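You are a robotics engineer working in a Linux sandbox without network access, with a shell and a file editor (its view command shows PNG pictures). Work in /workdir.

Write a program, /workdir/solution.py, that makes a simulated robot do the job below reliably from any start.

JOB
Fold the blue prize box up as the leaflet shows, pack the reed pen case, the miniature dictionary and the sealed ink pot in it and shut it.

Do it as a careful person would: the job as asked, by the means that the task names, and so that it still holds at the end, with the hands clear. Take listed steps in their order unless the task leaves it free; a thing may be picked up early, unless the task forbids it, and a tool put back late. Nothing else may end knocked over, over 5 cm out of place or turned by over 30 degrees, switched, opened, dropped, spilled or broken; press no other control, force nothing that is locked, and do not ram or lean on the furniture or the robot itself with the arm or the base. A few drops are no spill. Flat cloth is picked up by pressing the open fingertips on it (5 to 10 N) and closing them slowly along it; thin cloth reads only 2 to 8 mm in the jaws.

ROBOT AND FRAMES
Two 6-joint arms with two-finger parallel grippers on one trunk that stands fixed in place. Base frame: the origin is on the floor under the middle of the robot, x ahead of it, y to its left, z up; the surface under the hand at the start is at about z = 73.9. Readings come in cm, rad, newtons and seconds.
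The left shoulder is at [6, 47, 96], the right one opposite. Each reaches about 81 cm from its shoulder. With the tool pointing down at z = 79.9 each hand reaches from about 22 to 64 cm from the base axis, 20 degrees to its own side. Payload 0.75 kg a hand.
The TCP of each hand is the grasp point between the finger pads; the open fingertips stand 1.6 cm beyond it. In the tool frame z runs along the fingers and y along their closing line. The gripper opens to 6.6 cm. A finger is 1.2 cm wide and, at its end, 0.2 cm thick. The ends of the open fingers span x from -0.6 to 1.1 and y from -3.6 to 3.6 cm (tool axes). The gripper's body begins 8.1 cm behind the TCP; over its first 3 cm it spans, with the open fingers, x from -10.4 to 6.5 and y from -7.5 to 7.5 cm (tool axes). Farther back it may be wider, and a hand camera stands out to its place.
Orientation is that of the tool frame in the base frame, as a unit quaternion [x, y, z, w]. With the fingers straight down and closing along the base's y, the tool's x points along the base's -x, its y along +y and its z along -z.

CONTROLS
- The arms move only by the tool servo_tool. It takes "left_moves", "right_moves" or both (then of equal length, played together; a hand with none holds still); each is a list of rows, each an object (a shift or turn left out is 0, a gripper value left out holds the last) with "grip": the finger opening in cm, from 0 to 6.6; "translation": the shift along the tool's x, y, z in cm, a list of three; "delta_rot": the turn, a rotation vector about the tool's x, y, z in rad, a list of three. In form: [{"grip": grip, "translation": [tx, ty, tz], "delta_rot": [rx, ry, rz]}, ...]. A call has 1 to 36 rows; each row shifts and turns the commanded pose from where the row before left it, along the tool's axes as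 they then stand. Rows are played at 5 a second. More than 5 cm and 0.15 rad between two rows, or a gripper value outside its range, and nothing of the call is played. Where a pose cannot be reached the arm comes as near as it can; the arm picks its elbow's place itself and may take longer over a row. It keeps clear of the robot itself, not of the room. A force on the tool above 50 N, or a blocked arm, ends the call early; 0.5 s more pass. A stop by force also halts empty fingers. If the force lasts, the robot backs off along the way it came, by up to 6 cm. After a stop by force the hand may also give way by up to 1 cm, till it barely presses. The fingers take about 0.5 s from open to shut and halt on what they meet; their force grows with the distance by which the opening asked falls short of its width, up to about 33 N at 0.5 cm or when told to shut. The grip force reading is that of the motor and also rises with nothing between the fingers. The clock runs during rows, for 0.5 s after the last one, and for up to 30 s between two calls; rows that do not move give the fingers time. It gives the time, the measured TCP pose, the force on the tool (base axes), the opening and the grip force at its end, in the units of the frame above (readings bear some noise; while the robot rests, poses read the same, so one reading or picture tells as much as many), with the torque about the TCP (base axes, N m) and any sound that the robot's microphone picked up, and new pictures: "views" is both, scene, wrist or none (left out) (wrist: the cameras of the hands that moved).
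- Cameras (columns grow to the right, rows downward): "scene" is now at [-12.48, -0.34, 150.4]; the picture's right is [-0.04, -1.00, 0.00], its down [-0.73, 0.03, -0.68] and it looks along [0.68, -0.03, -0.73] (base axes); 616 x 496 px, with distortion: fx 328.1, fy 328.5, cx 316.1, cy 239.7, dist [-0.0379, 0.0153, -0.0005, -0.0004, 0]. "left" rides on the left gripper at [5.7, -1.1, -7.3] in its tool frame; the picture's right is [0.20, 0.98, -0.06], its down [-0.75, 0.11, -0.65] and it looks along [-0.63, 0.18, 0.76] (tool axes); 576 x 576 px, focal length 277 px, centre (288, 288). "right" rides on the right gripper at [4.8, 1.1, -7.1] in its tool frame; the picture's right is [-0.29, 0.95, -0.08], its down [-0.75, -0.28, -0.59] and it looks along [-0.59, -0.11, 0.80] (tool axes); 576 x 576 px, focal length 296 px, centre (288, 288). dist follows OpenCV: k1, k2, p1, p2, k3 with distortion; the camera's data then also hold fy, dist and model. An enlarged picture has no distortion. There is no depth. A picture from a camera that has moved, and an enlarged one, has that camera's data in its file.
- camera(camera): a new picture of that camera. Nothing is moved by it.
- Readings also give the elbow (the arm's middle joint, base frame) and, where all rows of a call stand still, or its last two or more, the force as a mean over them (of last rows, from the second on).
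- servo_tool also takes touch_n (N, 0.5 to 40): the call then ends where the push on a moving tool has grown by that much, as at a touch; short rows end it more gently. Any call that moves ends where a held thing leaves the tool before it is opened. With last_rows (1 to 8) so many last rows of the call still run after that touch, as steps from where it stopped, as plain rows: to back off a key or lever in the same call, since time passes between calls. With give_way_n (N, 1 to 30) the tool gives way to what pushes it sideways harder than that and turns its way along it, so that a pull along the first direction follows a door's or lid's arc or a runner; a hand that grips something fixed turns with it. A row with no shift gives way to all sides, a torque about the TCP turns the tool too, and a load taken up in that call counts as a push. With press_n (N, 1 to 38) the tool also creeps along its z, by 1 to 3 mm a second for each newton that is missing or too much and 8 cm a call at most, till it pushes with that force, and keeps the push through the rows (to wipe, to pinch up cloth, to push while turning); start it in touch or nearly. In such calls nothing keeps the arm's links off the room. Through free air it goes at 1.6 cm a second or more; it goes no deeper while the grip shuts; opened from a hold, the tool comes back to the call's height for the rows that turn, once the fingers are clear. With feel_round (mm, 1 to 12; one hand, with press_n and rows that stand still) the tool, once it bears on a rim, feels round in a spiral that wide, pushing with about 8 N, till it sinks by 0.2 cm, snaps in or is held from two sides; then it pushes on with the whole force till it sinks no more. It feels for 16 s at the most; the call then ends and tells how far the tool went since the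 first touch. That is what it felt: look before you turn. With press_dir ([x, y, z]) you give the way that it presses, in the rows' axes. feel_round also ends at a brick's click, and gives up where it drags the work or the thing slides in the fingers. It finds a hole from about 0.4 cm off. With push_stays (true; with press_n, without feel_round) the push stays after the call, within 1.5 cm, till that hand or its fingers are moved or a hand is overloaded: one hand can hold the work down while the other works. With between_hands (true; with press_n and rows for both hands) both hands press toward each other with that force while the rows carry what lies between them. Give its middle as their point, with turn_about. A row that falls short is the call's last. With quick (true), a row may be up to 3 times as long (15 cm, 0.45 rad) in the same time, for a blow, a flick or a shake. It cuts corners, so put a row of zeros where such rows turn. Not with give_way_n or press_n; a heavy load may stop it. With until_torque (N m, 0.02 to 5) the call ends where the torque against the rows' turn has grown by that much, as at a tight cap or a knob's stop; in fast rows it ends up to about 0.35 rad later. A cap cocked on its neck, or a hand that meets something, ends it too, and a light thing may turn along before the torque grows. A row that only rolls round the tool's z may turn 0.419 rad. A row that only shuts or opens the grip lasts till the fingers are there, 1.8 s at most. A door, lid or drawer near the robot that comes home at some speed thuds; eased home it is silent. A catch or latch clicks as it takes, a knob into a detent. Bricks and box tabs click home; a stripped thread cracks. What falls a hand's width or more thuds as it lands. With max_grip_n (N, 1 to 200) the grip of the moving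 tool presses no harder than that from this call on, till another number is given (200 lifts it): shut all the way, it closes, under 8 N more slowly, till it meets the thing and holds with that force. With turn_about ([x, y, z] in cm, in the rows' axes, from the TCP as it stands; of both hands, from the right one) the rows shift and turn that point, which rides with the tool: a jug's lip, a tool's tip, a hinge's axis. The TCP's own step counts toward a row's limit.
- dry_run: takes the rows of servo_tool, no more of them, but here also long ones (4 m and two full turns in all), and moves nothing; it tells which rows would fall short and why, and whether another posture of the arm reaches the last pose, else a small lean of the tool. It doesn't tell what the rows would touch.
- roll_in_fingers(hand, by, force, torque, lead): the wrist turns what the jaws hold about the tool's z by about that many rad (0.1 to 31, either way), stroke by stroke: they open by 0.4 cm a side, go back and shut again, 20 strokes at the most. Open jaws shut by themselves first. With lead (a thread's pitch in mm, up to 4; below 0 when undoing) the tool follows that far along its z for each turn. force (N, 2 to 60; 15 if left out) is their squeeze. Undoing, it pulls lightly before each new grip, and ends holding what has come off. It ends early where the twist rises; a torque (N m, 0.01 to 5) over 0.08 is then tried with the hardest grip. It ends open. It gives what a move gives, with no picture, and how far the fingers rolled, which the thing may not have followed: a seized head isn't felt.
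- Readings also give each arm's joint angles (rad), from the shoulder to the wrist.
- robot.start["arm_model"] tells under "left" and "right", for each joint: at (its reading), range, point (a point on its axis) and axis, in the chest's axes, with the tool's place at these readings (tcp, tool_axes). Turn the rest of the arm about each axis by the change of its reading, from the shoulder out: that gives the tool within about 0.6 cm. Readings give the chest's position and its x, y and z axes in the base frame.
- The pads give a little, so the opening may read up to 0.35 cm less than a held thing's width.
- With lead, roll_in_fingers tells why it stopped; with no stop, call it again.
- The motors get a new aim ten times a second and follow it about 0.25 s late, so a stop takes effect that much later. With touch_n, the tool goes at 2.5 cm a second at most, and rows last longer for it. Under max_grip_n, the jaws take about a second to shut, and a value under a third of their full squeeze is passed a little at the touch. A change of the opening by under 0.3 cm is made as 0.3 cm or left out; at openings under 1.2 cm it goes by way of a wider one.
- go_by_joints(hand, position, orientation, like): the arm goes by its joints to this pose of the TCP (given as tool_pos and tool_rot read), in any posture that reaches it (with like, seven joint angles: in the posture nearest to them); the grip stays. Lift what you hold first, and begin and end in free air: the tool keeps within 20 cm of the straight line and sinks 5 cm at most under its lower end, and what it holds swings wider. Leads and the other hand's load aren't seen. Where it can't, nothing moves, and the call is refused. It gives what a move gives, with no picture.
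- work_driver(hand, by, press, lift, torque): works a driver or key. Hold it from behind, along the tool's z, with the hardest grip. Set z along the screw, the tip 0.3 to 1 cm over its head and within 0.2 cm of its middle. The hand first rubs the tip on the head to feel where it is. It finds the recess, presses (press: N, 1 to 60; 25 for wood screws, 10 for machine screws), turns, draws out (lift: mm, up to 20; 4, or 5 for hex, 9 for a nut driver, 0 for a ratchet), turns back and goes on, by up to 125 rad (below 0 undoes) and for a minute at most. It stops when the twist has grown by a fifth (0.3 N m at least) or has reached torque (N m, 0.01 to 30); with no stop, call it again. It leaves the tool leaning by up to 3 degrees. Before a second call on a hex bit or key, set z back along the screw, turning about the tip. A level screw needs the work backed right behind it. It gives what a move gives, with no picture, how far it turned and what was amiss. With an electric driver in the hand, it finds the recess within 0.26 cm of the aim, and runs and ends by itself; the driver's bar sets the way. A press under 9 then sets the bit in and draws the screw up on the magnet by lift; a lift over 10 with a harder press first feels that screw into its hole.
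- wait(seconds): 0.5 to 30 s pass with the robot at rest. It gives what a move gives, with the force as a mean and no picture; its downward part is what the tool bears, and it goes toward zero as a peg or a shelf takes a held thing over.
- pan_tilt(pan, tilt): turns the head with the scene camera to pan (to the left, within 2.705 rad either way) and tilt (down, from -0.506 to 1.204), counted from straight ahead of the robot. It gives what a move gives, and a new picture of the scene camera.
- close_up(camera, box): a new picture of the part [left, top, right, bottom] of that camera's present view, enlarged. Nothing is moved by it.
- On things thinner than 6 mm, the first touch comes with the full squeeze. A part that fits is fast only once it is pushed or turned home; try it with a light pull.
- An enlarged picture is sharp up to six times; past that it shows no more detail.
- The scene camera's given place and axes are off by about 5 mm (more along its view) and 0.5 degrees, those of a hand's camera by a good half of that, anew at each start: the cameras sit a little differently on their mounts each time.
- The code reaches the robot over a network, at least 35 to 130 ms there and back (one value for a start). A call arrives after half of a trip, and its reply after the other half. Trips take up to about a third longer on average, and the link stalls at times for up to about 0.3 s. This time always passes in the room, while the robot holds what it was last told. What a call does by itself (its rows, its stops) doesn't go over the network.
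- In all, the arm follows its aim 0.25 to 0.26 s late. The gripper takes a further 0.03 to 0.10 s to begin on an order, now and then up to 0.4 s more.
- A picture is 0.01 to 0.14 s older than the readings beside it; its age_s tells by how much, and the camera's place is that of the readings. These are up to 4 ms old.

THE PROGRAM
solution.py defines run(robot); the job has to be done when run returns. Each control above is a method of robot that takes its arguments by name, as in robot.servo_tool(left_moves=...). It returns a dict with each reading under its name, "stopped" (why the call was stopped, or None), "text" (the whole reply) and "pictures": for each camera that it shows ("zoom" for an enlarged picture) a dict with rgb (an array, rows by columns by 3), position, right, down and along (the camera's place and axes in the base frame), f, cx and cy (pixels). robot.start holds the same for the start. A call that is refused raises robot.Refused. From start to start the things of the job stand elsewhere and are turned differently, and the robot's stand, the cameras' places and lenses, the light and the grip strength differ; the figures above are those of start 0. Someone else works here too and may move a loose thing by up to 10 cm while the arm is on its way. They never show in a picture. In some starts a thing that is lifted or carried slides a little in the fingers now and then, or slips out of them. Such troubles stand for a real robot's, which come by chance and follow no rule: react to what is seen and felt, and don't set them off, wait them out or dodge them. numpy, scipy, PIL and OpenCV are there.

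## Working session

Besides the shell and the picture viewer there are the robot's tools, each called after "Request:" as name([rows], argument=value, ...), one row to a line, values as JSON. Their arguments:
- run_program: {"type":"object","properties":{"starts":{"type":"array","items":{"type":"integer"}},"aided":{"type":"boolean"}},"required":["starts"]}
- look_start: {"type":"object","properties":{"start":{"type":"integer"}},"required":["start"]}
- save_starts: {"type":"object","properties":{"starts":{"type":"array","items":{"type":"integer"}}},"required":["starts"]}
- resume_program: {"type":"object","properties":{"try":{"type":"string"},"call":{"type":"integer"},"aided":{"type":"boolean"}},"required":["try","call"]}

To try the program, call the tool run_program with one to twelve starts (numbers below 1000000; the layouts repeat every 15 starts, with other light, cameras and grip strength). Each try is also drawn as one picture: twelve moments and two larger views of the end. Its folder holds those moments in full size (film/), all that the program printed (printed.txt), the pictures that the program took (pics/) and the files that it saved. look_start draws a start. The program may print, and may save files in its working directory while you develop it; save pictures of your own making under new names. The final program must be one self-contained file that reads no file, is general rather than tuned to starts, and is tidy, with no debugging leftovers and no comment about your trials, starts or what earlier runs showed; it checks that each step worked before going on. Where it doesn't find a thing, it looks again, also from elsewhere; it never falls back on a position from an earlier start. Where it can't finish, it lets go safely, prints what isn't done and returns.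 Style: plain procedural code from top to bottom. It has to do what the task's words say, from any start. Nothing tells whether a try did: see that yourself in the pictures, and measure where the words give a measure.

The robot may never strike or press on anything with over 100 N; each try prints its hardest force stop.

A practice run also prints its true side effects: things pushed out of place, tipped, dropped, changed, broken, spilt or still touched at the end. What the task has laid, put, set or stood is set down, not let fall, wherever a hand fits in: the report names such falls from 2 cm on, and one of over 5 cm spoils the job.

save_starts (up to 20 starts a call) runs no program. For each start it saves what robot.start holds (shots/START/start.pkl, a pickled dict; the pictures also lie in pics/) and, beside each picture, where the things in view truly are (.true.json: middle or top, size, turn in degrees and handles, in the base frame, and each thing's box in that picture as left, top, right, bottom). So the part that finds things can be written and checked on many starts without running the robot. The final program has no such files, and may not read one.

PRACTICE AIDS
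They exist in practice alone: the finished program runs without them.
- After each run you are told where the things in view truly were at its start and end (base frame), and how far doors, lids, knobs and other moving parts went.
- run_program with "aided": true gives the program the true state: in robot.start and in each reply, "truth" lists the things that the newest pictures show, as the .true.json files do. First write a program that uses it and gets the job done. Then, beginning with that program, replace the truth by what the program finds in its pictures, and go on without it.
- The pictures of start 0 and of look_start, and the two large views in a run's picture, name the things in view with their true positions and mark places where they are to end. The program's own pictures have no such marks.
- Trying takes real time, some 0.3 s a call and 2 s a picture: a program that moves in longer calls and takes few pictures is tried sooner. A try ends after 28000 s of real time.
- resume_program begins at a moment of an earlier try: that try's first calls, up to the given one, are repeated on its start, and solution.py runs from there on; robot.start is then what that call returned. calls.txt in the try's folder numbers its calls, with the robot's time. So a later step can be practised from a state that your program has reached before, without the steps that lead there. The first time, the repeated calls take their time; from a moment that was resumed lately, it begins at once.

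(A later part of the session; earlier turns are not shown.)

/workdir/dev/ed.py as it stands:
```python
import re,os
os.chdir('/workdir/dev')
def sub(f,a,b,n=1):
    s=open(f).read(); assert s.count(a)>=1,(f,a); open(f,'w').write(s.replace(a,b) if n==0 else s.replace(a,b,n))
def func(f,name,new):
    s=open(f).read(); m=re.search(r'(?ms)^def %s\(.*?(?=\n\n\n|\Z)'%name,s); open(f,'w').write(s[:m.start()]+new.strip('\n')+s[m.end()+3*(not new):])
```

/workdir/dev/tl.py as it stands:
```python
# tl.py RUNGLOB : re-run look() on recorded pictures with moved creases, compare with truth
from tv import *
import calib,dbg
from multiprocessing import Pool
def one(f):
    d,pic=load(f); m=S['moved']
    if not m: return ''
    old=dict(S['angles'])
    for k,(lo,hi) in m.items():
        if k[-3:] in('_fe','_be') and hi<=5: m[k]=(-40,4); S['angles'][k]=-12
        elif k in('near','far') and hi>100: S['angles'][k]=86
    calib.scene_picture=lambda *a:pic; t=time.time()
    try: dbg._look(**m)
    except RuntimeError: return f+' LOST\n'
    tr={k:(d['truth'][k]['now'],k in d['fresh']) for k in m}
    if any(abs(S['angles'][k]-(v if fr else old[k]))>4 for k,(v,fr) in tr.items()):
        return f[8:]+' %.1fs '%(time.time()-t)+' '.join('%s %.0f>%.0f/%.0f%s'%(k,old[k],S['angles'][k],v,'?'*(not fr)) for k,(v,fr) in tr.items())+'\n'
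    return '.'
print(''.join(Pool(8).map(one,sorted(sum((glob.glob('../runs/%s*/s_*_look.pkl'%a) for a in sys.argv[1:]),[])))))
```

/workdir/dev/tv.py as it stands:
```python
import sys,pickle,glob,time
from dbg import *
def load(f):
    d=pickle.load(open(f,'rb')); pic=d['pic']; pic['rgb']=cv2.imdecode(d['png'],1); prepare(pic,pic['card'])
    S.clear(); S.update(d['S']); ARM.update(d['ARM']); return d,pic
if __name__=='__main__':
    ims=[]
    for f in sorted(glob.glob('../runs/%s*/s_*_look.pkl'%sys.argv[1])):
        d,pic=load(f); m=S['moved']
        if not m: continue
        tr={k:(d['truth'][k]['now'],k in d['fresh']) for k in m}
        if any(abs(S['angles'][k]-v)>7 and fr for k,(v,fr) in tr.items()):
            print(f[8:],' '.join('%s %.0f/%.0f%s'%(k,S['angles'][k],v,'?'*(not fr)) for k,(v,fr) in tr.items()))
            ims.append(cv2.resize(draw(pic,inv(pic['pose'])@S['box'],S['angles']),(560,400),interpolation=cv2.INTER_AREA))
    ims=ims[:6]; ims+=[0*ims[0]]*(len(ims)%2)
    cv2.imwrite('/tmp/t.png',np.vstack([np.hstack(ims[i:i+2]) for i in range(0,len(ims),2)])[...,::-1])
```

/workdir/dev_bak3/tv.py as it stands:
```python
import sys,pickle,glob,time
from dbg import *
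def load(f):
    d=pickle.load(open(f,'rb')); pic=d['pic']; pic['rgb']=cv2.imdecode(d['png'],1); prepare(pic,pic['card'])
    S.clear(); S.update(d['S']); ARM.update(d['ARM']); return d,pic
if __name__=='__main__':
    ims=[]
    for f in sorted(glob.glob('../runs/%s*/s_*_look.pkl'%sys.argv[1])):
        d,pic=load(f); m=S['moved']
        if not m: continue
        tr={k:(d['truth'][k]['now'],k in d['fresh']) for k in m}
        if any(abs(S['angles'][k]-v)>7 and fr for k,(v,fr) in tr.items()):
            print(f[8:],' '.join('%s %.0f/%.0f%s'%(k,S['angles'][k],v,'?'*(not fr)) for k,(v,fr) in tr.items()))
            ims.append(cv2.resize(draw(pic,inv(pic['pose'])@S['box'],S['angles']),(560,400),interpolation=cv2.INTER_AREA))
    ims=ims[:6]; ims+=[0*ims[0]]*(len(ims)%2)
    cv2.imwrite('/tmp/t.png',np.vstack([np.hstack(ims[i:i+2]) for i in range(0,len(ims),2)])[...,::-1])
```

Request:
run_program(starts=[16,17,18,19,23,29], aided=true)

```text
start 16: the program ran to its end; ended at 881 s after 384 calls; force stops 1, the hardest at 65 N; side effects: none; picture: runs/058_start16/film.png
truly, at the start (base frame, cm): blue prize box middle [43.0, -15.3, 74.6], turned -11.0 degrees; reed pen case middle [52.8, 30.1, 75.5], turned -13.0 degrees; blue prize box inside top [43.1, -15.1, 74.7], turned -11.0 degrees; miniature dictionary middle [60.3, -39.3, 75.7], turned -96.0 degrees; sealed ink pot middle [45.2, -38.2, 76.1], turned -104.0 degrees; blue prize box inner wall middle [40.4, -28.8, 74.6], turned to 0.0 degrees (shut 90.0, open 0.0); blue prize box wall top middle [40.8, -26.4, 74.6], turned to -0.0 degrees (shut 90.0, open 0.0); blue prize box front wall middle [41.3, -24.0, 74.6], turned to -0.0 degrees (shut 90.0, open 0.0); blue prize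 box right front ear middle [51.9, -26.3, 74.6], turned to -0.0 degrees (shut 90.0, open 0.0); blue prize box left front ear middle [30.7, -22.1, 74.6], turned to -0.0 degrees (shut 90.0, open 0.0); blue prize box left back ear middle [34.2, -4.6, 74.6], turned to 0.0 degrees (shut 90.0, open 0.0); blue prize box left lid wing middle [36.8, 3.7, 74.6], turned to 0.0 degrees (shut 90.0, open 0.0); blue prize box left side middle [32.4, -13.2, 74.6], turned to 0.0 degrees (shut 90.0, open 0.0); blue prize box right side middle [53.7, -17.4, 74.6], turned to 0.0 degrees (shut 90.0, open 0.0); blue prize box back wall middle [44.8, -6.6, 74.6], turned to -0.0 degrees (shut 90.0, open 0.0); blue prize box lid middle [46.4, 1.5, 74.6], turned to -0.0 degrees (shut 90.0, open 0.0)
truly, at the end (base frame, cm): blue prize box middle [39.0, -7.8, 74.6], turned 2.0 degrees; reed pen case middle [52.8, 30.1, 75.5], turned -13.0 degrees; blue prize box inside top [39.0, -7.7, 74.7], turned 2.0 degrees; miniature dictionary middle [60.3, -39.3, 75.7], turned -96.0 degrees; sealed ink pot middle [45.2, -38.2, 76.1], turned -104.0 degrees; blue prize box wall top middle [39.4, -17.1, 78.3], turned to 34.2 degrees (shut 90.0, open 0.0); blue prize box inner wall middle [39.3, -15.2, 79.4], turned to 73.4 degrees (shut 90.0, open 0.0); blue prize box left front ear middle [33.2, -14.5, 76.9], turned to 88.2 degrees (shut 90.0, open 0.0); blue prize box lid flap middle [38.0, 17.1, 74.6], turned to 0.0 degrees (shut 90.0, open 0.0); blue prize box front wall middle [39.3, -15.8, 76.3], turned to 52.6 degrees (shut 90.0, open 0.0); blue prize box right front ear middle [45.3, -14.0, 76.9], turned to 87.7 degrees (shut 90.0, open 0.0); blue prize box left side middle [30.2, -8.2, 76.7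], turned to 86.5 degrees (shut 90.0, open 0.0); blue prize box left lid wing middle [28.5, 9.1, 74.6], turned to 0.0 degrees (shut 90.0, open 0.0); blue prize box lid middle [38.3, 9.3, 74.6], turned to 0.0 degrees (shut 90.0, open 0.0)
truly, parts that move: blue prize box inner wall turns from 90 (shut) to 0 (open) degrees: 0 at the start, -0.3 to 126.6 on the way, 73.4 at the end; blue prize box wall top turns from 90 (shut) to 0 (open) degrees: -0 at the start, -0 to 71.6 on the way, 34.2 at the end; blue prize box front wall turns from 90 (shut) to 0 (open) degrees: -0 at the start, -0.1 to 91.6 on the way, 52.6 at the end; blue prize box right front ear turns from 90 (shut) to 0 (open) degrees: -0 at the start, -27.9 to 148.4 on the way, 87.7 at the end; blue prize box left front ear turns from 90 (shut) to 0 (open) degrees: -0 at the start, -26.1 to 150 on the way, 88.2 at the end; blue prize box left back ear turns from 90 (shut) to 0 (open) degrees: 0 at the start, -26.1 to 145.4 on the way, 84.8 at the end; blue prize box left lid wing turns from 90 (shut) to 0 (open) degrees: 0 at the start, 0 to 0.1 on the way, 0 at the end; blue prize box left side turns from 90 (shut) to 0 (open) degrees: 0 at the start, 0 to 145.4 on the way, 86.5 at the end
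start fold near: stopped in row 1 (right hand): the force on the tool passed its limit at 65 N (the readings are from after the stop); the commanded pose is now the measured one
failed start_fold far 143
failed roll_front  290
failed roll_front  314
failed roll_front  336
failed roll_front  360
failed roll_front  383
Could not roll front. Not done: fold front, fold lid, pack things, shut box

start 17: the program ran to its end; ended at 1169 s after 607 calls; force stops 2, the hardest at 60 N; side effects: none; picture: runs/058_start17/film.png
truly, at the start (base frame, cm): blue prize box middle [44.9, -3.7, 73.3], turned -10.0 degrees; reed pen case middle [47.9, 38.5, 74.3], turned 14.0 degrees; blue prize box inside top [44.9, -3.5, 73.5], turned -10.0 degrees; miniature dictionary middle [58.4, -27.9, 74.6], turned -91.0 degrees; sealed ink pot middle [38.2, -31.2, 74.9], turned -74.0 degrees; blue prize box inner wall middle [42.5, -17.2, 73.3], turned to 0.0 degrees (shut 90.0, open 0.0); blue prize box wall top middle [42.9, -14.8, 73.3], turned to -0.0 degrees (shut 90.0, open 0.0); blue prize box left back ear middle [35.7, 6.8, 73.3], turned to 0.0 degrees (shut 90.0, open 0.0); blue prize box left lid wing middle [38.2, 15.1, 73.3], turned to 0.0 degrees (shut 90.0, open 0.0); blue prize box front wall middle [43.3, -12.4, 73.3], turned to -0.0 degrees (shut 90.0, open 0.0); blue prize box left front ear middle [32.6, -10.7, 73.3], turned to -0.0 degrees (shut 90.0, open 0.0); blue prize box left side middle [34.2, -1.8, 73.3], turned to 0.0 degrees (shut 90.0, open 0.0); blue prize box back wall middle [46.4, 5.0, 73.3], turned to -0.0 degrees (shut 90.0, open 0.0); blue prize box lid middle [47.8, 13.2, 73.3], turned to -0.0 degrees (shut 90.0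, open 0.0); blue prize box right front ear middle [53.9, -14.5, 73.3], turned to -0.0 degrees (shut 90.0, open 0.0); blue prize box lid flap middle [49.2, 20.9, 73.3], turned to 0.0 degrees (shut 90.0, open 0.0)
truly, at the end (base frame, cm): blue prize box middle [40.5, -5.8, 73.3], turned 2.0 degrees; reed pen case middle [40.9, -1.0, 74.6], turned 2.0 degrees; miniature dictionary middle [37.9, -6.9, 74.9], turned -88.0 degrees; blue prize box lid flap middle [40.7, -11.2, 79.2], turned to 87.8 degrees (shut 90.0, open 0.0); blue prize box wall top middle [40.7, -12.2, 77.6], turned to 94.9 degrees (shut 90.0, open 0.0); blue prize box left front ear middle [34.8, -12.3, 75.5], turned to 89.5 degrees (shut 90.0, open 0.0); blue prize box front wall middle [40.7, -12.5, 75.5], turned to 89.3 degrees (shut 90.0, open 0.0); blue prize box inner wall middle [40.7, -11.8, 75.5], turned to 84.1 degrees (shut 90.0, open 0.0); blue prize box left lid wing middle [32.5, -5.7, 77.8], turned to 97.4 degrees (shut 90.0, open 0.0); blue prize box left side middle [31.9, -6.1, 75.5], turned to 89.8 degrees (shut 90.0, open 0.0); blue prize box lid middle [40.5, -4.8, 79.3], turned to 79.3 degrees (shut 90.0, open 0.0)
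truly, parts that move: blue prize box inner wall turns from 90 (shut) to 0 (open) degrees: 0 at the start, 0 to 108.7 on the way, 84.1 at the end; blue prize box wall top turns from 90 (shut) to 0 (open) degrees: -0 at the start, -0 to 97.7 on the way, 94.9 at the end; blue prize box left back ear turns from 90 (shut) to 0 (open) degrees: 0 at the start, -22.7 to 148.1 on the way, 89.2 at the end; blue prize box left lid wing turns from 90 (shut) to 0 (open) degrees: 0 at the start, -0.2 to 171.5 on the way, 97.4 at the end; blue prize box front wall turns from 90 (shut) to 0 (open) degrees: -0 at the start, -0.1 to 90.7 on the way, 89.3 at the end; blue prize box left front ear turns from 90 (shut) to 0 (open) degrees: -0 at the start, -22.8 to 148 on the way, 89.5 at the end; blue prize box left side turns from 90 (shut) to 0 (open) degrees: 0 at the start, 0 to 144.1 on the way, 89.8 at the end; blue prize box back wall turns from 90 (shut) to 0 (open) degrees: -0 at the start, -0.4 to 90.6 on the way, 85.2 at the end
start fold near: stopped in row 2 (right hand): the force on the tool passed its limit at 60 N (the readings are from after the stop); the commanded pose is now the measured one
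start fold inner: stopped in row 2 (right hand): the force on the tool passed its limit at 58 N (the readings are from after the stop); the commanded pose is now the measured one
failed start_fold near_wing 306
failed fold_wall near_wing 390
pack reed pen case: the grip has missed
failed shut_lid  568
failed shut_lid  588
failed shut_lid  606

start 18: the program ran to its end; ended at 1046 s after 558 calls; force stops 0; side effects: none; picture: runs/058_start18/film.png
truly, at the start (base frame, cm): blue prize box middle [44.5, -13.6, 74.5], turned 8.0 degrees; reed pen case middle [46.8, 25.6, 75.5], turned 26.0 degrees; blue prize box inside top [44.4, -13.4, 74.7], turned 8.0 degrees; miniature dictionary middle [60.0, -43.0, 75.7], turned -70.0 degrees; sealed ink pot middle [43.0, -34.9, 76.1], turned -120.0 degrees; blue prize box left front ear middle [35.1, -24.1, 74.5], turned to -0.0 degrees (shut 90.0, open 0.0); blue prize box inner wall middle [46.4, -27.2, 74.5], turned to 0.0 degrees (shut 90.0, open 0.0); blue prize box wall top middle [46.1, -24.8, 74.5], turned to -0.0 degrees (shut 90.0, open 0.0); blue prize box front wall middle [45.7, -22.4, 74.5], turned to -0.0 degrees (shut 90.0, open 0.0); blue prize box left lid wing middle [32.3, 2.2, 74.5], turned to 0.0 degrees (shut 90.0, open 0.0); blue prize box left side middle [33.8, -15.2, 74.5], turned to 0.0 degrees (shut 90.0, open 0.0); blue prize box left back ear middle [32.5, -6.5, 74.5], turned to 0.0 degrees (shut 90.0, open 0.0); blue prize box lid middle [42.0, 3.3, 74.5], turned to -0.0 degrees (shut 90.0, open 0.0); blue prize box back wall middle [43.2, -4.9, 74.5], turned to -0.0 degrees (shut 90.0, open 0.0); blue prize box lid flap middle [40.9, 11.1, 74.5], turned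 to 0.0 degrees (shut 90.0, open 0.0); blue prize box right front ear middle [56.4, -21.0, 74.5], turned to -0.0 degrees (shut 90.0, open 0.0)
truly, at the end (base frame, cm): blue prize box middle [38.6, -6.5, 74.5], turned 0.0 degrees; reed pen case middle [38.8, -2.0, 75.8], turned 0.0 degrees; blue prize box inside top [38.6, -6.3, 74.7], turned 0.0 degrees; blue prize box wall top middle [38.6, -12.9, 78.8], turned to 89.9 degrees (shut 90.0, open 0.0); blue prize box left front ear middle [32.7, -12.9, 76.7], turned to 89.5 degrees (shut 90.0, open 0.0); blue prize box front wall middle [38.6, -13.2, 76.7], turned to 89.3 degrees (shut 90.0, open 0.0); blue prize box inner wall middle [38.6, -12.5, 76.7], turned to 89.3 degrees (shut 90.0, open 0.0); blue prize box lid flap middle [38.6, -12.0, 76.4], turned to 83.7 degrees (shut 90.0, open 0.0); blue prize box left side middle [29.9, -6.6, 76.7], turned to 89.7 degrees (shut 90.0, open 0.0); blue prize box left lid wing middle [30.5, -6.0, 76.9], turned to 94.3 degrees (shut 90.0, open 0.0); blue prize box lid middle [38.6, -5.8, 78.5], turned to 95.7 degrees (shut 90.0, open 0.0)
truly, parts that move: blue prize box left front ear turns from 90 (shut) to 0 (open) degrees: -0 at the start, -13.9 to 145.3 on the way, 89.5 at the end; blue prize box inner wall turns from 90 (shut) to 0 (open) degrees: 0 at the start, -0.2 to 105.2 on the way, 89.3 at the end; blue prize box wall top turns from 90 (shut) to 0 (open) degrees: -0 at the start, -0 to 98.3 on the way, 89.9 at the end; blue prize box front wall turns from 90 (shut) to 0 (open) degrees: -0 at the start, -0.1 to 92.4 on the way, 89.3 at the end; blue prize box left lid wing turns from 90 (shut) to 0 (open) degrees: 0 at the start, 0 to 160 on the way,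 94.3 at the end; blue prize box left side turns from 90 (shut) to 0 (open) degrees: 0 at the start, 0 to 141 on the way, 89.7 at the end; blue prize box left back ear turns from 90 (shut) to 0 (open) degrees: 0 at the start, -13.9 to 147.6 on the way, 89.4 at the end; blue prize box lid turns from 90 (shut) to 0 (open) degrees: -0 at the start, -0.1 to 95.7 on the way, 95.7 at the end
failed fold_wall near_wing 366
failed fold_wall far_wing 387
pack sealed ink pot: the box is not to be made out
The box is folded, packed and shut.

start 19: the program ran to its end; ended at 901 s after 397 calls; force stops 0; side effects: none; picture: runs/058_start19/film.png
truly, at the start (base frame, cm): blue prize box middle [43.6, -11.6, 74.1], turned 26.0 degrees; reed pen case middle [57.6, 34.8, 75.0], turned 16.0 degrees; blue prize box inside top [43.5, -11.5, 74.2], turned 26.0 degrees; miniature dictionary middle [52.2, -32.3, 75.3], turned -94.0 degrees; sealed ink pot middle [42.1, -37.6, 75.4], turned -116.0 degrees; blue prize box inner wall middle [49.6, -24.0, 74.1], turned to 0.0 degrees (shut 90.0, open 0.0); blue prize box wall top middle [48.5, -21.8, 74.1], turned to -0.0 degrees (shut 90.0, open 0.0); blue prize box left front ear middle [37.8, -24.5, 74.1], turned to -0.0 degrees (shut 90.0, open 0.0); blue prize box front wall middle [47.4, -19.6, 74.1], turned to -0.0 degrees (shut 90.0, open 0.0); blue prize box left side middle [33.9, -16.4, 74.1], turned to 0.0 degrees (shut 90.0, open 0.0); blue prize box left lid wing middle [27.2, -0.2, 74.1], turned to 0.0 degrees (shut 90.0, open 0.0); blue prize box right front ear middle [57.3, -15.1, 74.1], turned to -0.0 degrees (shut 90.0, open 0.0); blue prize box lid middle [36.2, 3.8, 74.1], turned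 to -0.0 degrees (shut 90.0, open 0.0); blue prize box lid flap middle [32.7, 10.8, 74.1], turned to 0.0 degrees (shut 90.0, open 0.0); blue prize box left back ear middle [30.1, -8.5, 74.1], turned to 0.0 degrees (shut 90.0, open 0.0); blue prize box back wall middle [39.8, -3.7, 74.1], turned to -0.0 degrees (shut 90.0, open 0.0)
truly, at the end (base frame, cm): blue prize box middle [39.2, -3.4, 74.1], turned 5.0 degrees; reed pen case middle [57.6, 34.8, 75.0], turned 16.0 degrees; blue prize box inside top [39.2, -3.2, 74.2], turned 5.0 degrees; miniature dictionary middle [53.2, -36.1, 75.3], turned -90.0 degrees; sealed ink pot middle [42.1, -37.6, 75.4], turned -116.0 degrees; blue prize box lid flap middle [36.8, 21.5, 74.1], turned to 0.0 degrees (shut 90.0, open 0.0); blue prize box wall top middle [40.1, -12.6, 77.9], turned to 32.6 degrees (shut 90.0, open 0.0); blue prize box inner wall middle [39.9, -10.6, 78.7], turned to 80.3 degrees (shut 90.0, open 0.0); blue prize box left lid wing middle [27.8, 13.0, 74.1], turned to 0.0 degrees (shut 90.0, open 0.0); blue prize box left front ear middle [33.7, -10.4, 76.5], turned to 86.2 degrees (shut 90.0, open 0.0); blue prize box lid middle [37.6, 13.7, 74.1], turned to 0.0 degrees (shut 90.0, open 0.0); blue prize box front wall middle [40.0, -11.3, 75.8], turned to 53.4 degrees (shut 90.0, open 0.0); blue prize box right lid wing middle [47.3, 14.9, 74.1], turned to 0.4 degrees (shut 90.0, open 0.0); blue prize box right front ear middle [46.0, -9.2, 76.5], turned to 87.1 degrees (shut 90.0, open 0.0)
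truly, parts that move: blue prize box inner wall turns from 90 (shut) to 0 (open) degrees: 0 at the start, 0 to 134 on the way, 80.3 at the end; blue prize box wall top turns from 90 (shut) to 0 (open) degrees: -0 at the start, -0 to 61.5 on the way, 32.6 at the end; blue prize box left front ear turns from 90 (shut) to 0 (open) degrees: -0 at the start, -17.7 to 147.1 on the way, 86.2 at the end; blue prize box front wall turns from 90 (shut) to 0 (open) degrees: -0 at the start, -0.1 to 92.9 on the way, 53.4 at the end; blue prize box left side turns from 90 (shut) to 0 (open) degrees: 0 at the start, -7.6 to 142.2 on the way, 84.7 at the end; blue prize box left lid wing turns from 90 (shut) to 0 (open) degrees: 0 at the start, 0 to 0 on the way, 0 at the end; blue prize box right front ear turns from 90 (shut) to 0 (open) degrees: -0 at the start, -10.6 to 147.7 on the way, 87.1 at the end; blue prize box lid turns from 90 (shut) to 0 (open) degrees: -0 at the start, -0.4 to 0.5 on the way, 0 at the end
failed start_fold near 112
failed roll_front  292
failed roll_front  317
failed roll_front  343
failed roll_front  369
failed roll_front  396
Could not roll front. Not done: fold front, fold lid, pack things, shut box

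start 23: the program ran to its end; ended at 830 s after 402 calls; force stops 0; side effects: none; picture: runs/058_start23/film.png
truly, at the start (base frame, cm): blue prize box middle [47.6, -10.0, 73.1], turned 17.0 degrees; reed pen case middle [47.5, 34.0, 74.1], turned -17.0 degrees; blue prize box inside top [47.5, -9.8, 73.3], turned 17.0 degrees; miniature dictionary middle [66.7, -18.4, 74.4], turned -54.0 degrees; sealed ink pot middle [54.6, -28.8, 74.6], turned -79.0 degrees; blue prize box left front ear middle [39.8, -21.7, 73.1], turned to -0.0 degrees (shut 90.0, open 0.0); blue prize box left side middle [37.2, -13.1, 73.1], turned to 0.0 degrees (shut 90.0, open 0.0); blue prize box front wall middle [50.1, -18.4, 73.1], turned to -0.0 degrees (shut 90.0, open 0.0); blue prize box wall top middle [50.8, -20.8, 73.1], turned to -0.0 degrees (shut 90.0, open 0.0); blue prize box left back ear middle [34.7, -4.6, 73.1], turned to 0.0 degrees (shut 90.0, open 0.0); blue prize box inner wall middle [51.5, -23.2, 73.1], turned to 0.0 degrees (shut 90.0, open 0.0); blue prize box lid flap middle [40.5, 14.0, 73.1], turned to 0.0 degrees (shut 90.0, open 0.0); blue prize box back wall middle [45.1, -1.5, 73.1], turned to -0.0 degrees (shut 90.0, open 0.0); blue prize box left lid wing middle [33.2, 3.9, 73.1], turned to 0.0 degrees (shut 90.0, open 0.0); blue prize box lid middle [42.7, 6.4, 73.1], turned to -0.0 degrees (shut 90.0, open 0.0); blue prize box right front ear middle [60.5, -15.6, 73.1], turned to -0.0 degrees (shut 90.0, open 0.0)
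truly, at the end (base frame, cm): blue prize box middle [39.6, -9.0, 73.2], turned 2.0 degrees; reed pen case middle [47.5, 34.0, 74.1], turned -17.0 degrees; blue prize box inside top [39.6, -8.8, 73.3], turned 2.0 degrees; miniature dictionary middle [51.6, -35.8, 74.4], turned -89.0 degrees; sealed ink pot middle [52.2, -44.1, 74.6], turned -91.0 degrees; blue prize box lid flap middle [38.6, 16.0, 73.2], turned to 0.1 degrees (shut 90.0, open 0.0); blue prize box wall top middle [40.0, -18.3, 76.9], turned to 16.2 degrees (shut 90.0, open 0.0); blue prize box inner wall middle [39.9, -16.6, 78.4], turned to 77.3 degrees (shut 90.0, open 0.0); blue prize box front wall middle [39.9, -16.9, 74.9], turned to 53.4 degrees (shut 90.0, open 0.0); blue prize box lid middle [38.9, 8.2, 73.1], turned to 0.0 degrees (shut 90.0, open 0.0); blue prize box left front ear middle [33.7, -15.7, 75.6], turned to 85.3 degrees (shut 90.0, open 0.0); blue prize box left lid wing middle [29.1, 8.0, 73.2], turned to 0.1 degrees (shut 90.0, open 0.0); blue prize box right front ear middle [46.0, -15.2, 75.5], turned to 87.5 degrees (shut 90.0, open 0.0); blue prize box right lid wing middle [48.7, 8.8, 73.2], turned to 0.1 degrees (shut 90.0, open 0.0); blue prize box back wall middle [39.3, -0.1, 73.2], turned to -0.0 degrees (shut 90.0, open 0.0); blue prize box left side middle [30.7, -9.3, 75.3], turned to 83.5 degrees (shut 90.0, open 0.0)
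truly, parts that move: blue prize box left front ear turns from 90 (shut) to 0 (open) degrees: -0 at the start, -12.3 to 146.1 on the way, 85.3 at the end; blue prize box left side turns from 90 (shut) to 0 (open) degrees: 0 at the start, -9.9 to 140.2 on the way, 83.5 at the end; blue prize box front wall turns from 90 (shut) to 0 (open) degrees: -0 at the start, -0.1 to 92.8 on the way, 53.4 at the end; blue prize box wall top turns from 90 (shut) to 0 (open) degrees: -0 at the start, -4.6 to 69.1 on the way, 16.2 at the end; blue prize box left back ear turns from 90 (shut) to 0 (open) degrees: 0 at the start, -12.3 to 145.9 on the way, 85.4 at the end; blue prize box inner wall turns from 90 (shut) to 0 (open) degrees: 0 at the start, 0 to 128 on the way, 77.3 at the end; blue prize box lid flap turns from 90 (shut) to 0 (open) degrees: 0 at the start, 0 to 0.1 on the way, 0.1 at the end; blue prize box back wall turns from 90 (shut) to 0 (open) degrees: -0 at the start, -0.8 to 2 on the way, -0 at the end
failed find_things case dictionary pot 49
failed find_things case dictionary pot 67
make room miniature dictionary: stopped in row 9 (right hand): the held thing left the tool; the commanded pose is now the measured one
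failed slide_box  124
failed start_fold near 178
failed roll_front  353
failed roll_front  377
failed roll_front  401

start 29: the program ran to its end; ended at 697 s after 348 calls; force stops 2, the hardest at 59 N; side effects: none; picture: runs/058_start29/film.png
truly, at the start (base frame, cm): blue prize box middle [45.2, 6.4, 73.2], turned 16.0 degrees; reed pen case middle [38.4, 48.3, 74.2], turned -32.0 degrees; blue prize box inside top [45.2, 6.5, 73.4], turned 16.0 degrees; miniature dictionary middle [61.3, -4.9, 74.4], turned -68.0 degrees; sealed ink pot middle [40.0, -21.0, 74.9], turned -70.0 degrees; blue prize box left front ear middle [37.3, -5.3, 73.2], turned to -0.0 degrees (shut 90.0, open 0.0); blue prize box left side middle [34.8, 3.4, 73.2], turned to 0.0 degrees (shut 90.0, open 0.0); blue prize box front wall middle [47.6, -2.1, 73.2], turned to -0.0 degrees (shut 90.0, open 0.0); blue prize box wall top middle [48.3, -4.5, 73.2], turned to -0.0 degrees (shut 90.0, open 0.0); blue prize box inner wall middle [49.0, -6.9, 73.2], turned to 0.0 degrees (shut 90.0, open 0.0); blue prize box lid flap middle [38.4, 30.4, 73.2], turned to 0.0 degrees (shut 90.0, open 0.0); blue prize box lid middle [40.5, 22.8, 73.2], turned to -0.0 degrees (shut 90.0, open 0.0); blue prize box left back ear middle [32.4, 11.8, 73.2], turned to 0.0 degrees (shut 90.0, open 0.0); blue prize box left lid wing middle [31.0, 20.4, 73.2], turned to 0.0 degrees (shut 90.0, open 0.0); blue prize box right lid wing middle [49.9, 25.8, 73.2], turned to 0.0 degrees (shut 90.0, open 0.0); blue prize box back wall middle [42.8, 14.9, 73.2], turned to -0.0 degrees (shut 90.0, open 0.0)
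truly, at the end (base frame, cm): blue prize box middle [41.1, -7.0, 73.3], turned 1.0 degrees; reed pen case middle [38.4, 48.3, 74.2], turned -32.0 degrees; blue prize box inside top [41.1, -6.8, 73.4], turned 1.0 degrees; miniature dictionary middle [51.3, -35.8, 74.4], turned -92.0 degrees; sealed ink pot middle [41.7, -37.0, 74.9], turned -90.0 degrees; wooden spindle middle [41.7, -60.8, 81.9], turned -71.0 degrees; wooden spindle middle [43.2, -64.9, 81.9], turned -71.0 degrees; wooden spindle middle [44.6, -69.1, 81.9], turned -71.0 degrees; blue prize box wall top middle [41.2, -16.2, 77.0], turned to 42.0 degrees (shut 90.0, open 0.0); blue prize box inner wall middle [41.2, -14.1, 77.9], turned to 70.3 degrees (shut 90.0, open 0.0); blue prize box lid flap middle [40.7, 18.0, 73.3], turned to 0.0 degrees (shut 90.0, open 0.0); drilled block middle [43.9, -67.0, 75.2], turned -71.0 degrees; blue prize box left front ear middle [35.2, -13.6, 75.5], turned to 85.7 degrees (shut 90.0, open 0.0); wooden spindle middle [46.1, -73.3, 81.9], turned -71.0 degrees; blue prize box front wall middle [41.2, -14.9, 75.0], turned to 52.7 degrees (shut 90.0, open 0.0); leaflet middle [66.0, 35.8, 86.4], turned -85.0 degrees
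truly, parts that move: blue prize box left front ear turns from 90 (shut) to 0 (open) degrees: -0 at the start, -33.3 to 147.6 on the way, 85.7 at the end; blue prize box left side turns from 90 (shut) to 0 (open) degrees: 0 at the start, 0 to 147.7 on the way, 87.9 at the end; blue prize box front wall turns from 90 (shut) to 0 (open) degrees: -0 at the start, -0.1 to 91.6 on the way, 52.7 at the end; blue prize box wall top turns from 90 (shut) to 0 (open) degrees: -0 at the start, -0 to 74.7 on the way, 42 at the end; blue prize box inner wall turns from 90 (shut) to 0 (open) degrees: 0 at the start, -0.1 to 122.9 on the way, 70.3 at the end; blue prize box lid flap turns from 90 (shut) to 0 (open) degrees: 0 at the start, 0 to 0 on the way, 0 at the end; blue prize box lid turns from 90 (shut) to 0 (open) degrees: -0 at the start, -0.1 to -0 on the way, 0 at the end; blue prize box left back ear turns from 90 (shut) to 0 (open) degrees: 0 at the start, -33.3 to 146.3 on the way, 85.9 at the end
start fold near: stopped in row 2 (right hand): the force on the tool passed its limit at 59 N (the readings are from after the stop); the commanded pose is now the measured one
start fold inner: stopped in row 3 (right hand): the force on the tool passed its limit at 50 N (the readings are from after the stop); the commanded pose is now the measured one
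start fold near wing: the box is not to be made out
start fold near wing: the box is not to be made out
start fold near wing: the box is not to be made out
start fold near wing: the box is not to be made out
start fold near wing: the box is not to be made out
Could not start fold near wing. Not done: fold lid, pack things, shut box
```

```bash
cd /workdir; python3 dev/sm.py 058 9 18 | cut -c1-330
```

```text
##### 058_start16
9 start_fold near #95 | [110 153s] stopped in row 1 (right hand): 65 N  | d0.8 near=17
10 start_fold far #114 | d0.4 | d0.7 | FAILED start_fold far
10 start_fold far #143 | d0.7 EST far 18/1?
11 fold_wall near #161 | far=18 | CHECK 169 {'right slab': -0.6} | CHECK 172 {'right slab': -0.7} | CHECK 173 {'hands': -0.3} | ins e(0.1 0.3 0.2) p16 | (near=145 near_be=-26 near_fe=-26) | near=86 near_be=-11 EST near_fe -12/-26?
12 fold_wall far #181 | ins e(0.2 -0.0 0.2) p16 | (far=146 far_be=-28 far_fe=-28 near_fe=-11) | far=86 far_be=-12 EST far_fe -12/-28?
13 fold_ear near_fe #191 | (near=92 near_fe=150) | near=85 near_fe=89
14 fold_ear far_fe #202 | EST far_fe -13/-28? | (far_fe=148) | far=84 far_fe=88
15 fold_ear near_be #212 | (near=89 near_be=145) | near=84 near_be=86
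16 fold_ear far_be #230 | (far=87 far_be=148) | far=84 EST far_be 87/148?
17 raise_front #242 | far_be=88 | d0.6 inner=20 | (far_fe=95 front=91 inner=47 near_fe=96 top=14) | far_fe=88 front=52 inner=25 near_fe=89 top=2
18 roll_front #275 | inner=71 near=86 top=35 EST front 50/53 top 48/35 inner 60/71 | FAILED roll_front
18 roll_front #290 | EST top 48/35 inner 60/71 | far=87 EST top 48/35 inner 60/71 | EST top 48/35 inner 60/71 | EST top 48/35 inner 60/71 | d0.5 top=37 EST front 49/53 top 52/37 inner 59/71 | FAILED roll_front
18 roll_front #314 | EST top 52/37 inner 59/71 | EST top 52/37 inner 59/71 | EST top 52/37 inner 59/71 | EST top 52/37 inner 59/71 | d0.4 top=39 EST front 50/53 top 52/39 inner 62/71 | FAILED roll_front
18 roll_front #336 | EST top 52/39 inner 62/71 | EST top 52/39 inner 62/71 | EST top 52/39 inner 62/71 | EST top 52/39 inner 62/71 | EST front 49/53 top 53/40 inner 61/71 | FAILED roll_front
18 roll_front #360 | EST top 53/40 inner 61/71 | EST top 53/40 inner 61/71 | EST top 53/40 inner 61/71 | EST top 53/40 inner 61/71 | d0.6 inner=73 top=34 EST front 50/53 top 49/34 inner 61/73 | FAILED roll_front
##### 058_start17
9 start_fold near #107 | [125 200s] stopped in row 2 (right hand): 60 N  | d1.3 near=16
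10 start_fold far #129 | d1.0 far=17
11 fold_wall near #148 | d0.4 | CHECK 159 {'hands': -0.3} | ins e(0.1 0.2 0.3) p16 | (near=144 near_be=-23 near_fe=-23) | near=85 near_be=-9 EST near_fe -9/-23?
12 fold_wall far #167 | ins e(0.1 0.1 0.2) p13 | (far=146 far_be=-26 far_fe=-26 near_fe=-9) | far=86 far_be=-11 EST far_fe -11/-26?
13 fold_ear near_fe #181 | (near=87 near_fe=148) | near=83 near_fe=86
14 fold_ear far_fe #192 | EST far_fe -11/-26? | (far=89 far_fe=148) | far=82 far_fe=88
15 fold_ear near_be #204 | (near_be=148) | near_be=87
16 fold_ear far_be #223 | (far=90 far_be=146) | far=86 EST far_be 86/146?
17 raise_front #235 | far_be=86 | [249 468s] stopped in row 2 (right hand): 58 N  | d1.9 inner=17 top=3 EST inner 20/17 | (far_fe=92 front=91 inner=42 near_fe=92 top=19) | far_fe=88 front=52 inner=22 near_fe=86 top=8 EST top 11/8
18 roll_front #267 | [274 539s] stopped in row 6 (right hand): the held thing left the tool | [276 550s] heard: click, click | far_fe=90 front=89 inner=95 near=89 near_fe=90 top=84 EST top 39/84 inner 83/95 near 82/89
##### 058_start18
9 start_fold near #109 | d1.7 near=16
10 start_fold far #126 | d1.2 EST far 16/0?
11 fold_wall near #155 | far=16 | d0.4 | CHECK 163 {'right slab': -0.4} | CHECK 165 {'hands': -0.3} | ins e(0.3 0.1 0.2) p16 | (near=141 near_be=-14 near_fe=-14) | d0.9 near=83 near_be=-1 EST near_fe -1/-14?
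12 fold_wall far #173 | ins e(0.1 -0.0 0.1) p11 | (far=140 far_be=-11 far_fe=-11 near_fe=-1) | d0.6 far=82 far_be=-1 EST far_fe -1/-11? far_be -12/-1
13 fold_ear near_fe #182 | EST far_be -12/-1 | (near=88 near_fe=145) | near=83 near_fe=86 EST far_be -12/-1
14 fold_ear far_fe #193 | EST far_fe -0/-11? far_be -12/-1 | (far=88 far_fe=148) | far=81 far_fe=87 EST far_be -12/-1
15 fold_ear near_be #203 | (near=89 near_be=148) | near=81 near_be=87
16 fold_ear far_be #222 | (far=92 far_be=131 front=2) | d0.4 far=83 front=-0 EST far_be 77/131?
17 raise_front #233 | d1.6 top=12 EST top 0/12 inner 14/-0 | EST top 0/12 inner 14/-0 | far_be=77 EST top 0/12 inner 14/-0 | EST top 0/12 inner 14/-0 | EST top 0/12 inner 14/-0 | (far_fe=107 front=92 inner=12 near_fe=104 top=43) | far_fe=87 front=52 inner=2 near_fe=86 top=23 EST top 10/23 inner 16/2
18 roll_front #266 | [274 522s] heard: click, click | d0.8 far_fe=90 front=89 inner=87 near=90 near_fe=90 top=92 EST top 45/92 inner 74/87 near 81/90
##### 058_start19
9 start_fold near #93 | d0.4 | FAILED start_fold near
9 start_fold near #112 | d1.2 near=16
10 start_fold far #129 | d0.5 | d1.1 EST far 16/0?
11 fold_wall near #156 | far=16 | CHECK 166 {'hands': -0.3} | ins e(0.2 0.0 0.1) p13 | (near=142 near_be=-18 near_fe=-18) | d0.6 near=84 near_be=-6 EST near_fe -6/-18?
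12 fold_wall far #174 | ins e(0.1 -0.1 0.1) p9 | (far=140 far_be=-11 far_fe=-11 near_fe=-6) | d0.5 far=82 far_be=-1 EST far_fe -0/-11? far_be -12/-1
13 fold_ear near_fe #184 | EST far_be -12/-1 | (near=86 near_fe=147) | near=83 near_fe=86 EST far_be -12/-1
14 fold_ear far_fe #195 | EST far_fe -0/-11? far_be -12/-1 | (far=90 far_fe=148) | far=80 far_fe=88 EST far_be -12/-1
15 fold_ear near_be #205 | (near=86 near_be=148) | near=82 near_be=88
16 fold_ear far_be #224 | (far=87 far_be=146) | far=81 EST far_be 83/146?
17 raise_front #237 | d1.4 inner=15 top=3 EST inner 18/15 | far_be=83 | (far_fe=108 front=93 inner=37 near_fe=110 top=20) | far_fe=88 front=53 inner=18 near_fe=86 top=8
18 roll_front #275 | [280 518s] stopped in row 1 (right hand): the held thing left the tool | d0.7 inner=72 near=85 top=34 EST top 44/34 inner 65/72 | FAILED roll_front
18 roll_front #292 | EST top 44/34 | far=83 EST top 44/34 | EST top 44/34 | EST top 44/34 | d0.9 inner=80 top=20 EST top 30/20 inner 72/80 | FAILED roll_front
18 roll_front #317 | EST top 30/20 | EST top 30/20 | EST top 30/20 | EST top 30/20 | d1.2 EST top 30/19 inner 72/80 | FAILED roll_front
18 roll_front #343 | EST top 30/19 | EST top 30/19 | EST top 30/19 | EST top 30/19 | d1.3 top=32 EST top 40/32 inner 75/80 | FAILED roll_front
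18 roll_front #369 | [383 831s] stopped in row 18 (right hand): the held thing left the tool | d0.6 EST top 40/33 inner 74/80 | FAILED roll_front
##### 058_start23
9 start_fold near #162 | FAILED start_fold near
9 start_fold near #178 | d1.5 near=16
10 start_fold far #197 | d0.5 | d1.0 EST far 17/0?
11 fold_wall near #226 | far=17 | d0.4 | CHECK 237 {'hands': -0.3} | ins e(0.2 0.1 0.1) p8 | (near=140 near_be=-12 near_fe=-12) | d0.7 near=83 near_be=-1 EST near_fe -1/-12?
12 fold_wall far #245 | ins e(0.1 -0.0 0.1) p11 | (far=143 far_be=-20 far_fe=-20 near_fe=-0) | far=85 far_be=-7 EST far_fe -8/-20? far_be -12/-7
13 fold_ear near_fe #255 | (near=88 near_fe=146) | near=83 near_fe=85
14 fold_ear far_fe #265 | EST far_fe -8/-20? | (far_fe=148) | far=82 far_fe=88
15 fold_ear near_be #275 | (near=89 near_be=146) | near=83 near_be=86
16 fold_ear far_be #293 | (far=85 far_be=147) | far=81 EST far_be 87/147?
17 raise_front #303 | far_be=87 | d1.2 inner=16 top=2 | (far_fe=102 front=92 inner=40 near_fe=103 top=17) | far_fe=88 front=52 inner=20 near_fe=85 top=7
18 roll_front #336 | d0.5 inner=75 top=20 EST top 32/20 inner 65/75 | FAILED roll_front
18 roll_front #353 | EST top 32/20 inner 65/75 | far=85 EST top 32/20 inner 65/75 | EST top 32/20 inner 65/75 | EST top 32/20 inner 65/75 | [364 677s] stopped in row 16 (right hand): the held thing left the tool | top=36 EST top 47/36 inner 68/76 | FAILED roll_front
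18 roll_front #377 | EST top 47/36 | EST top 47/36 | EST top 47/36 | EST top 47/36 | d0.5 inner=77 top=16 EST front 51/53 top 31/16 inner 64/77 | FAILED roll_front | ()
##### 058_start29
9 start_fold near #110 | [126 209s] stopped in row 2 (right hand): 59 N  | d0.8 EST near 15/0?
10 start_fold far #130 | near=15 | d0.6 | d0.6 EST far 15/0?
11 fold_wall near #159 | far=14 | CHECK 171 {'hands': -0.3} | ins e(-0.1 0.2 0.0) p16 | (near=148 near_be=-33 near_fe=-33) | near=88 near_be=-16 EST near_fe -16/-33?
12 fold_wall far #179 | ins e(0.3 -0.0 0.2) p13 | (far=145 far_be=-24 far_fe=-24 near_fe=-16) | far=85 far_be=-10 EST far_fe -10/-24?
13 fold_ear near_fe #190 | (near_fe=148) | near=85 near_fe=84
14 fold_ear far_fe #201 | EST far_fe -10/-24? | (far=88 far_fe=147) | far=83 far_fe=84
15 fold_ear near_be #211 | (near=87 near_be=146) | near=85 near_be=86
16 fold_ear far_be #231 | (far=89 far_be=146) | far=83 far_be=86
17 raise_front #241 | [257 492s] stopped in row 3 (right hand): 50 N  | [258 494s] stopped in row 2 (right hand): the held thing left the tool | d0.9 inner=19 | (far_fe=93 front=91 inner=46 near_fe=94 top=17) | far_fe=84 front=52 inner=25 near_fe=84 top=6 EST top 10/6
18 roll_front #277 | far_fe=90 front=90 inner=106 near=88 near_fe=90 top=72 EST top 40/72 inner 81/106
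```

```bash
cd /workdir && python3 dev/sm.py 058 19 29 | cut -c1-420; python3 dev/sm.py 058_start23 1 8 | cut -c1-400; sed -n '/== 18/,/FAILED/p' runs/058_start16/log.txt | head -8; sed -n 276,290p runs/058_start16/calls.txt | cut -c1-200
```

```text
##### 058_start16
##### 058_start17
19 start_fold near_wing #279 | far=89 | d1.0 | FAILED start_fold near_wing
19 start_fold near_wing #306 | d0.8 near_wing=19
20 start_fold far_wing #326 | d0.6 far_wing=20
21 start_fold flap #354 | d0.8 flap=18
22 fold_wall near_wing #372 | ins e(0.1 -0.1 0.1) p6 | (near_wing=147) | d0.6 near_wing=87 | FAILED fold_wall near_wing
22 fold_wall near_wing #390 | ins e(0.0 -0.0 -0.0) p2 | (near_wing=168) | near_wing=100
23 fold_wall far_wing #399 | CHECK 401 {'hands': -0.1} | ins e(-0.2 -0.0 -0.0) p6 | (far_wing=158) | far_wing=90
24 fold_wall flap #409 | ins e(-0.1 -0.0 -0.0) p7 | (flap=97) | flap=54
25 raise_back #418 | d0.5 | (inner=97 lid=10) | back=45 lid=0
26 pack case #438 | case->[49.7, 37.6, 74.3] 14.0 0 | l[1]err [-1.1 0.5] 0 | ERROR pack case the grip has missed | case->[54.5, 37.3, 74.3] 13.0 0
26 pack case #454 | s[] | CHECK 462 {'left far': -0.3} | CHECK 467 {'left far': -1.3} | case->[39.8, -1.4, 90.9] 0.0 1 | case->[40.1, -1.1, 74.6] 0.0 0
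27 pack dictionary #486 | dictionary->[36.9, -6.9, 80.0] -90.0 1 | dictionary->[37.0, -7.1, 74.9] -89.0 0 | s[38]err [ 0.6 -0.2] 1
28 pack pot #506 | s[22, 746]err [-0.4 0.2] 2 | r[16, 366]err [-0.5 -0. ] -0 | pot->[44.7, -7.2, 80.7] -91.0 0 | dictionary->[37.0, -7.4, 74.9] -90.0 0 | pot->[44.9, -7.5, 75.2] -89.0 0 | s[28, 4546]err [ 0.2 -0.1] -0 | s0.58
29 shut_lid #530 | s0.59 | d0.5 back=91 far_be=90 lid=59 near_be=90 | s0.46 flap=78 lid=66 EST lid 75/66 flap 90/78 | (back=85 far_wing=88 flap=87 inner=85 lid=80 top=95) | (near_wing=98) | d0.7 EST near_wing 91/98 | FAILED shut_lid
29 shut_lid #568 | EST near_wing 91/98 | EST near_wing 91/98 | EST near_wing 91/98 | () | () | EST near_wing 90/98 | FAILED shut_lid
29 shut_lid #588 | EST near_wing 90/98 | EST near_wing 90/98 | EST near_wing 90/98 | () | () | d0.4 EST flap 100/88 near_wing 90/97 | FAILED shut_lid | ()
##### 058_start18
19 start_fold near_wing #277 | far=90 | d1.1 near_wing=19
20 start_fold far_wing #303 | inner=90 top=89 | d0.6 far_wing=20
21 start_fold flap #331 | d1.3 flap=19
22 fold_wall near_wing #350 | ins e(-0.1 -0.0 0.1) p8 | (near_wing=82) | d2.1 near_wing=46 | FAILED fold_wall near_wing
22 fold_wall near_wing #366 | CHECK 368 {'hands': -0.2} | ins e(-0.1 -0.1 -0.1) p8 | (near_wing=159) | near_wing=95
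23 fold_wall far_wing #376 | CHECK 379 {'hands': -0.5} | ins e(0.2 0.4 -0.0) p12 | (far_wing=88) | d1.0 far_wing=51 EST far_wing 55/51 | FAILED fold_wall far_wing
23 fold_wall far_wing #387 | CHECK 391 {'hands': -0.2} | ins e(-0.2 -0.1 -0.2) p6 | (far_wing=167) | CHECK 397 {'hands': -0.2} | far_wing=99
24 fold_wall flap #399 | ins e(-0.2 0.0 -0.1) p7 | (flap=96) | flap=54
25 raise_back #409 | (lid=30 top=92) | s0.55 back=37 lid=15 top=90 EST back 47/37 lid 0/15
26 pack case #430 | s0.57 EST lid 0/15 | case->[38.9, -1.1, 92.4] 2.0 1 | s0.50 far_be=84 EST back 47/37 lid 0/15 far_be 77/84 | case->[39.0, -1.0, 75.8] 1.0 0 | s0.52 EST lid 0/15
27 pack dictionary #455 | s0.50 EST lid 0/15 | CHECK 458 {'right far': -3.4} | CHECK 460 {'right far': -4.4} | CHECK 463 {'right far': -5.8} | dictionary->[36.0, -6.6, 81.3] -90.0 0 | s0.47 EST back 47/37 far_be 77/84 | dictionary->[36.0, -6.4, 76.0] -90.0 0 | !!!! s0.46 EST lid 0/14
28 pack pot #480 | s[28]err [-0.4 0.3] -0 | s0.45 EST lid 0/14 | pot->[43.6, -6.6, 81.5] -179.0 1 | ERROR pack pot the box is not to be made out | pot->[42.7, -36.6, 76.1] -180.0 0 | s0.53 near_be=86 EST back 47/37? lid 0/14 far_wing 103/99 near_wing 90/95
28 pack pot #502 | s0.55 EST lid 0/14 | pot->[43.6, -6.9, 81.5] -180.0 1 | s0.52 EST back 47/37 | pot->[43.7, -6.8, 76.4] -179.0 0 | s[31]err [0.8 0. ] 1 | s0.53 EST lid 0/14
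29 shut_lid #522 | s0.53 EST lid 0/14 | s0.51 EST lid 0/14 | s0.46 EST lid 0/14 | d0.5 back=91 far_be=90 lid=56 near_be=90 EST far_be 84/90 | s0.57 flap=82 lid=64 EST lid 68/64 flap 90/82 | (back=87 lid=96) | () | d1.0 EST far_wing 90/98? near_wing 87/94
##### 058_start19
##### 058_start23
##### 058_start29
19 start_fold near_wing #292 | far=88 EST top 90/72 inner 90/106 | EST top 90/72 inner 90/106 | d0.4 s0.55 far_fe=84 front=53 inner=70 near_fe=86 top=42 EST front 90/53 top 90/42 inner 90/70 | ERROR start_fold near_wing the box is not to be made out | d2.5 s0.54 EST front 90/53 top 90/42 inner 90/70
19 start_fold near_wing #313 | ERROR start_fold near_wing the box is not to be made out | d2.5 s0.54 far=86 EST front 90/53 top 90/42 inner 90/70
19 start_fold near_wing #322 | ERROR start_fold near_wing the box is not to be made out | d2.5 s0.54 EST front 90/53 top 90/42 inner 90/70
19 start_fold near_wing #331 | ERROR start_fold near_wing the box is not to be made out | d2.5 s0.54 EST front 90/53 top 90/42 inner 90/70
19 start_fold near_wing #340 | ERROR start_fold near_wing the box is not to be made out
##### 058_start23
3 find_things case dictionary pot #32 | s[] | s[61]err [ 4. -1.5] 89 | s[83]err [ 2.5 -0.6] 0 | s[] | s[63]err [ 4.1 -1.5] 89 | s[91]err [ 2.5 -0.6] 0 | l[] | r[84]err [1.3 0.7] 0 | s[61]err [ 4. -1.5] 89 | s[76]err [ 2.5 -0.6] -1 | l[662]err [-1. 1.3] -82 | r[76]err [2.8 0.4] 1 | FAILED find_things case dictionary pot
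3 find_things case dictionary pot #49 | s[61]err [ 4. -1.5] 89 | s[83]err [ 2.5 -0.6] 0 | s[61]err [ 4.1 -1.5] 89 | s[84]err [ 2.5 -0.6] -0 | l[] | r[80]err [1.3 0.7] 1 | s[61]err [ 4. -1.5] 89 | s[80]err [ 2.5 -0.6] 0 | l[660]err [ 5.4 -5. ] -83 | r[456]err [ 4. -1.4] -89 | FAILED find_things case dictionary pot
3 find_things case dictionary pot #67 | s[462]err [1.9 1.9] -90 | s[81]err [ 2.5 -0.6] 0
5 make_room dictionary #74 | CHECK 77 {'right far': -7.8} | r[15]err [0.5 0. ] 1 | CHECK 81 {'right far': -8.8} | CHECK 84 {'right far': -10.3} | CHECK 88 {'right q5': -0.9, 'right far': -8.5} | CHECK 90 {'right q5': -4.9} | [90 102s] stopped in row 9 (right hand): the held thing left the tool | CHECK 92 {'right q5': -3.8} | dictionary->[51.6, -35.8, 74.4] -89.0 0
5 make_room dictionary #94 | s[] | s[] | s[89]err [ 2. -1.1] 0
6 make_room pot #98 | CHECK 103 {'right far': -0.1} | CHECK 105 {'right far': -1.1} | pot->[52.2, -44.1, 74.6] -91.0 0
7 slide_box #113 | d1.8 | FAILED slide_box
7 slide_box #124 | d0.6
== 18 roll_front  #275 t503 real 390
   look #290 d0.3 s0.72 (38.8 -8.5 -2.0) inner=71 near=86 top=35  EST front 50/53 top 48/35 inner 60/71
   FAILED roll_front 
== 18 roll_front  #290 t574 real 461
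   look #291 d0.0 s0.71 (38.8 -8.5 -2.0)   EST top 48/35 inner 60/71
   look #293 d0.0 s0.72 (38.9 -8.5 -2.0) far=87  EST top 48/35 inner 60/71
   look #295 d0.0 s0.70 (38.9 -8.5 -2.0)   EST top 48/35 inner 60/71
   look #297 d0.0 s0.69 (38.8 -8.5 -2.0)   EST top 48/35 inner 60/71
276 507.6 s servo_tool
277 513.0 s servo_tool
278 517.0 s servo_tool
279 519.2 s servo_tool
280 524.4 s servo_tool
281 528.1 s servo_tool
282 535.4 s servo_tool
283 541.8 s servo_tool
284 548.1 s servo_tool
285 554.4 s servo_tool
286 561.0 s servo_tool
287 567.6 s servo_tool
288 569.2 s servo_tool
289 573.8 s servo_tool
290 573.9 s close_up
```

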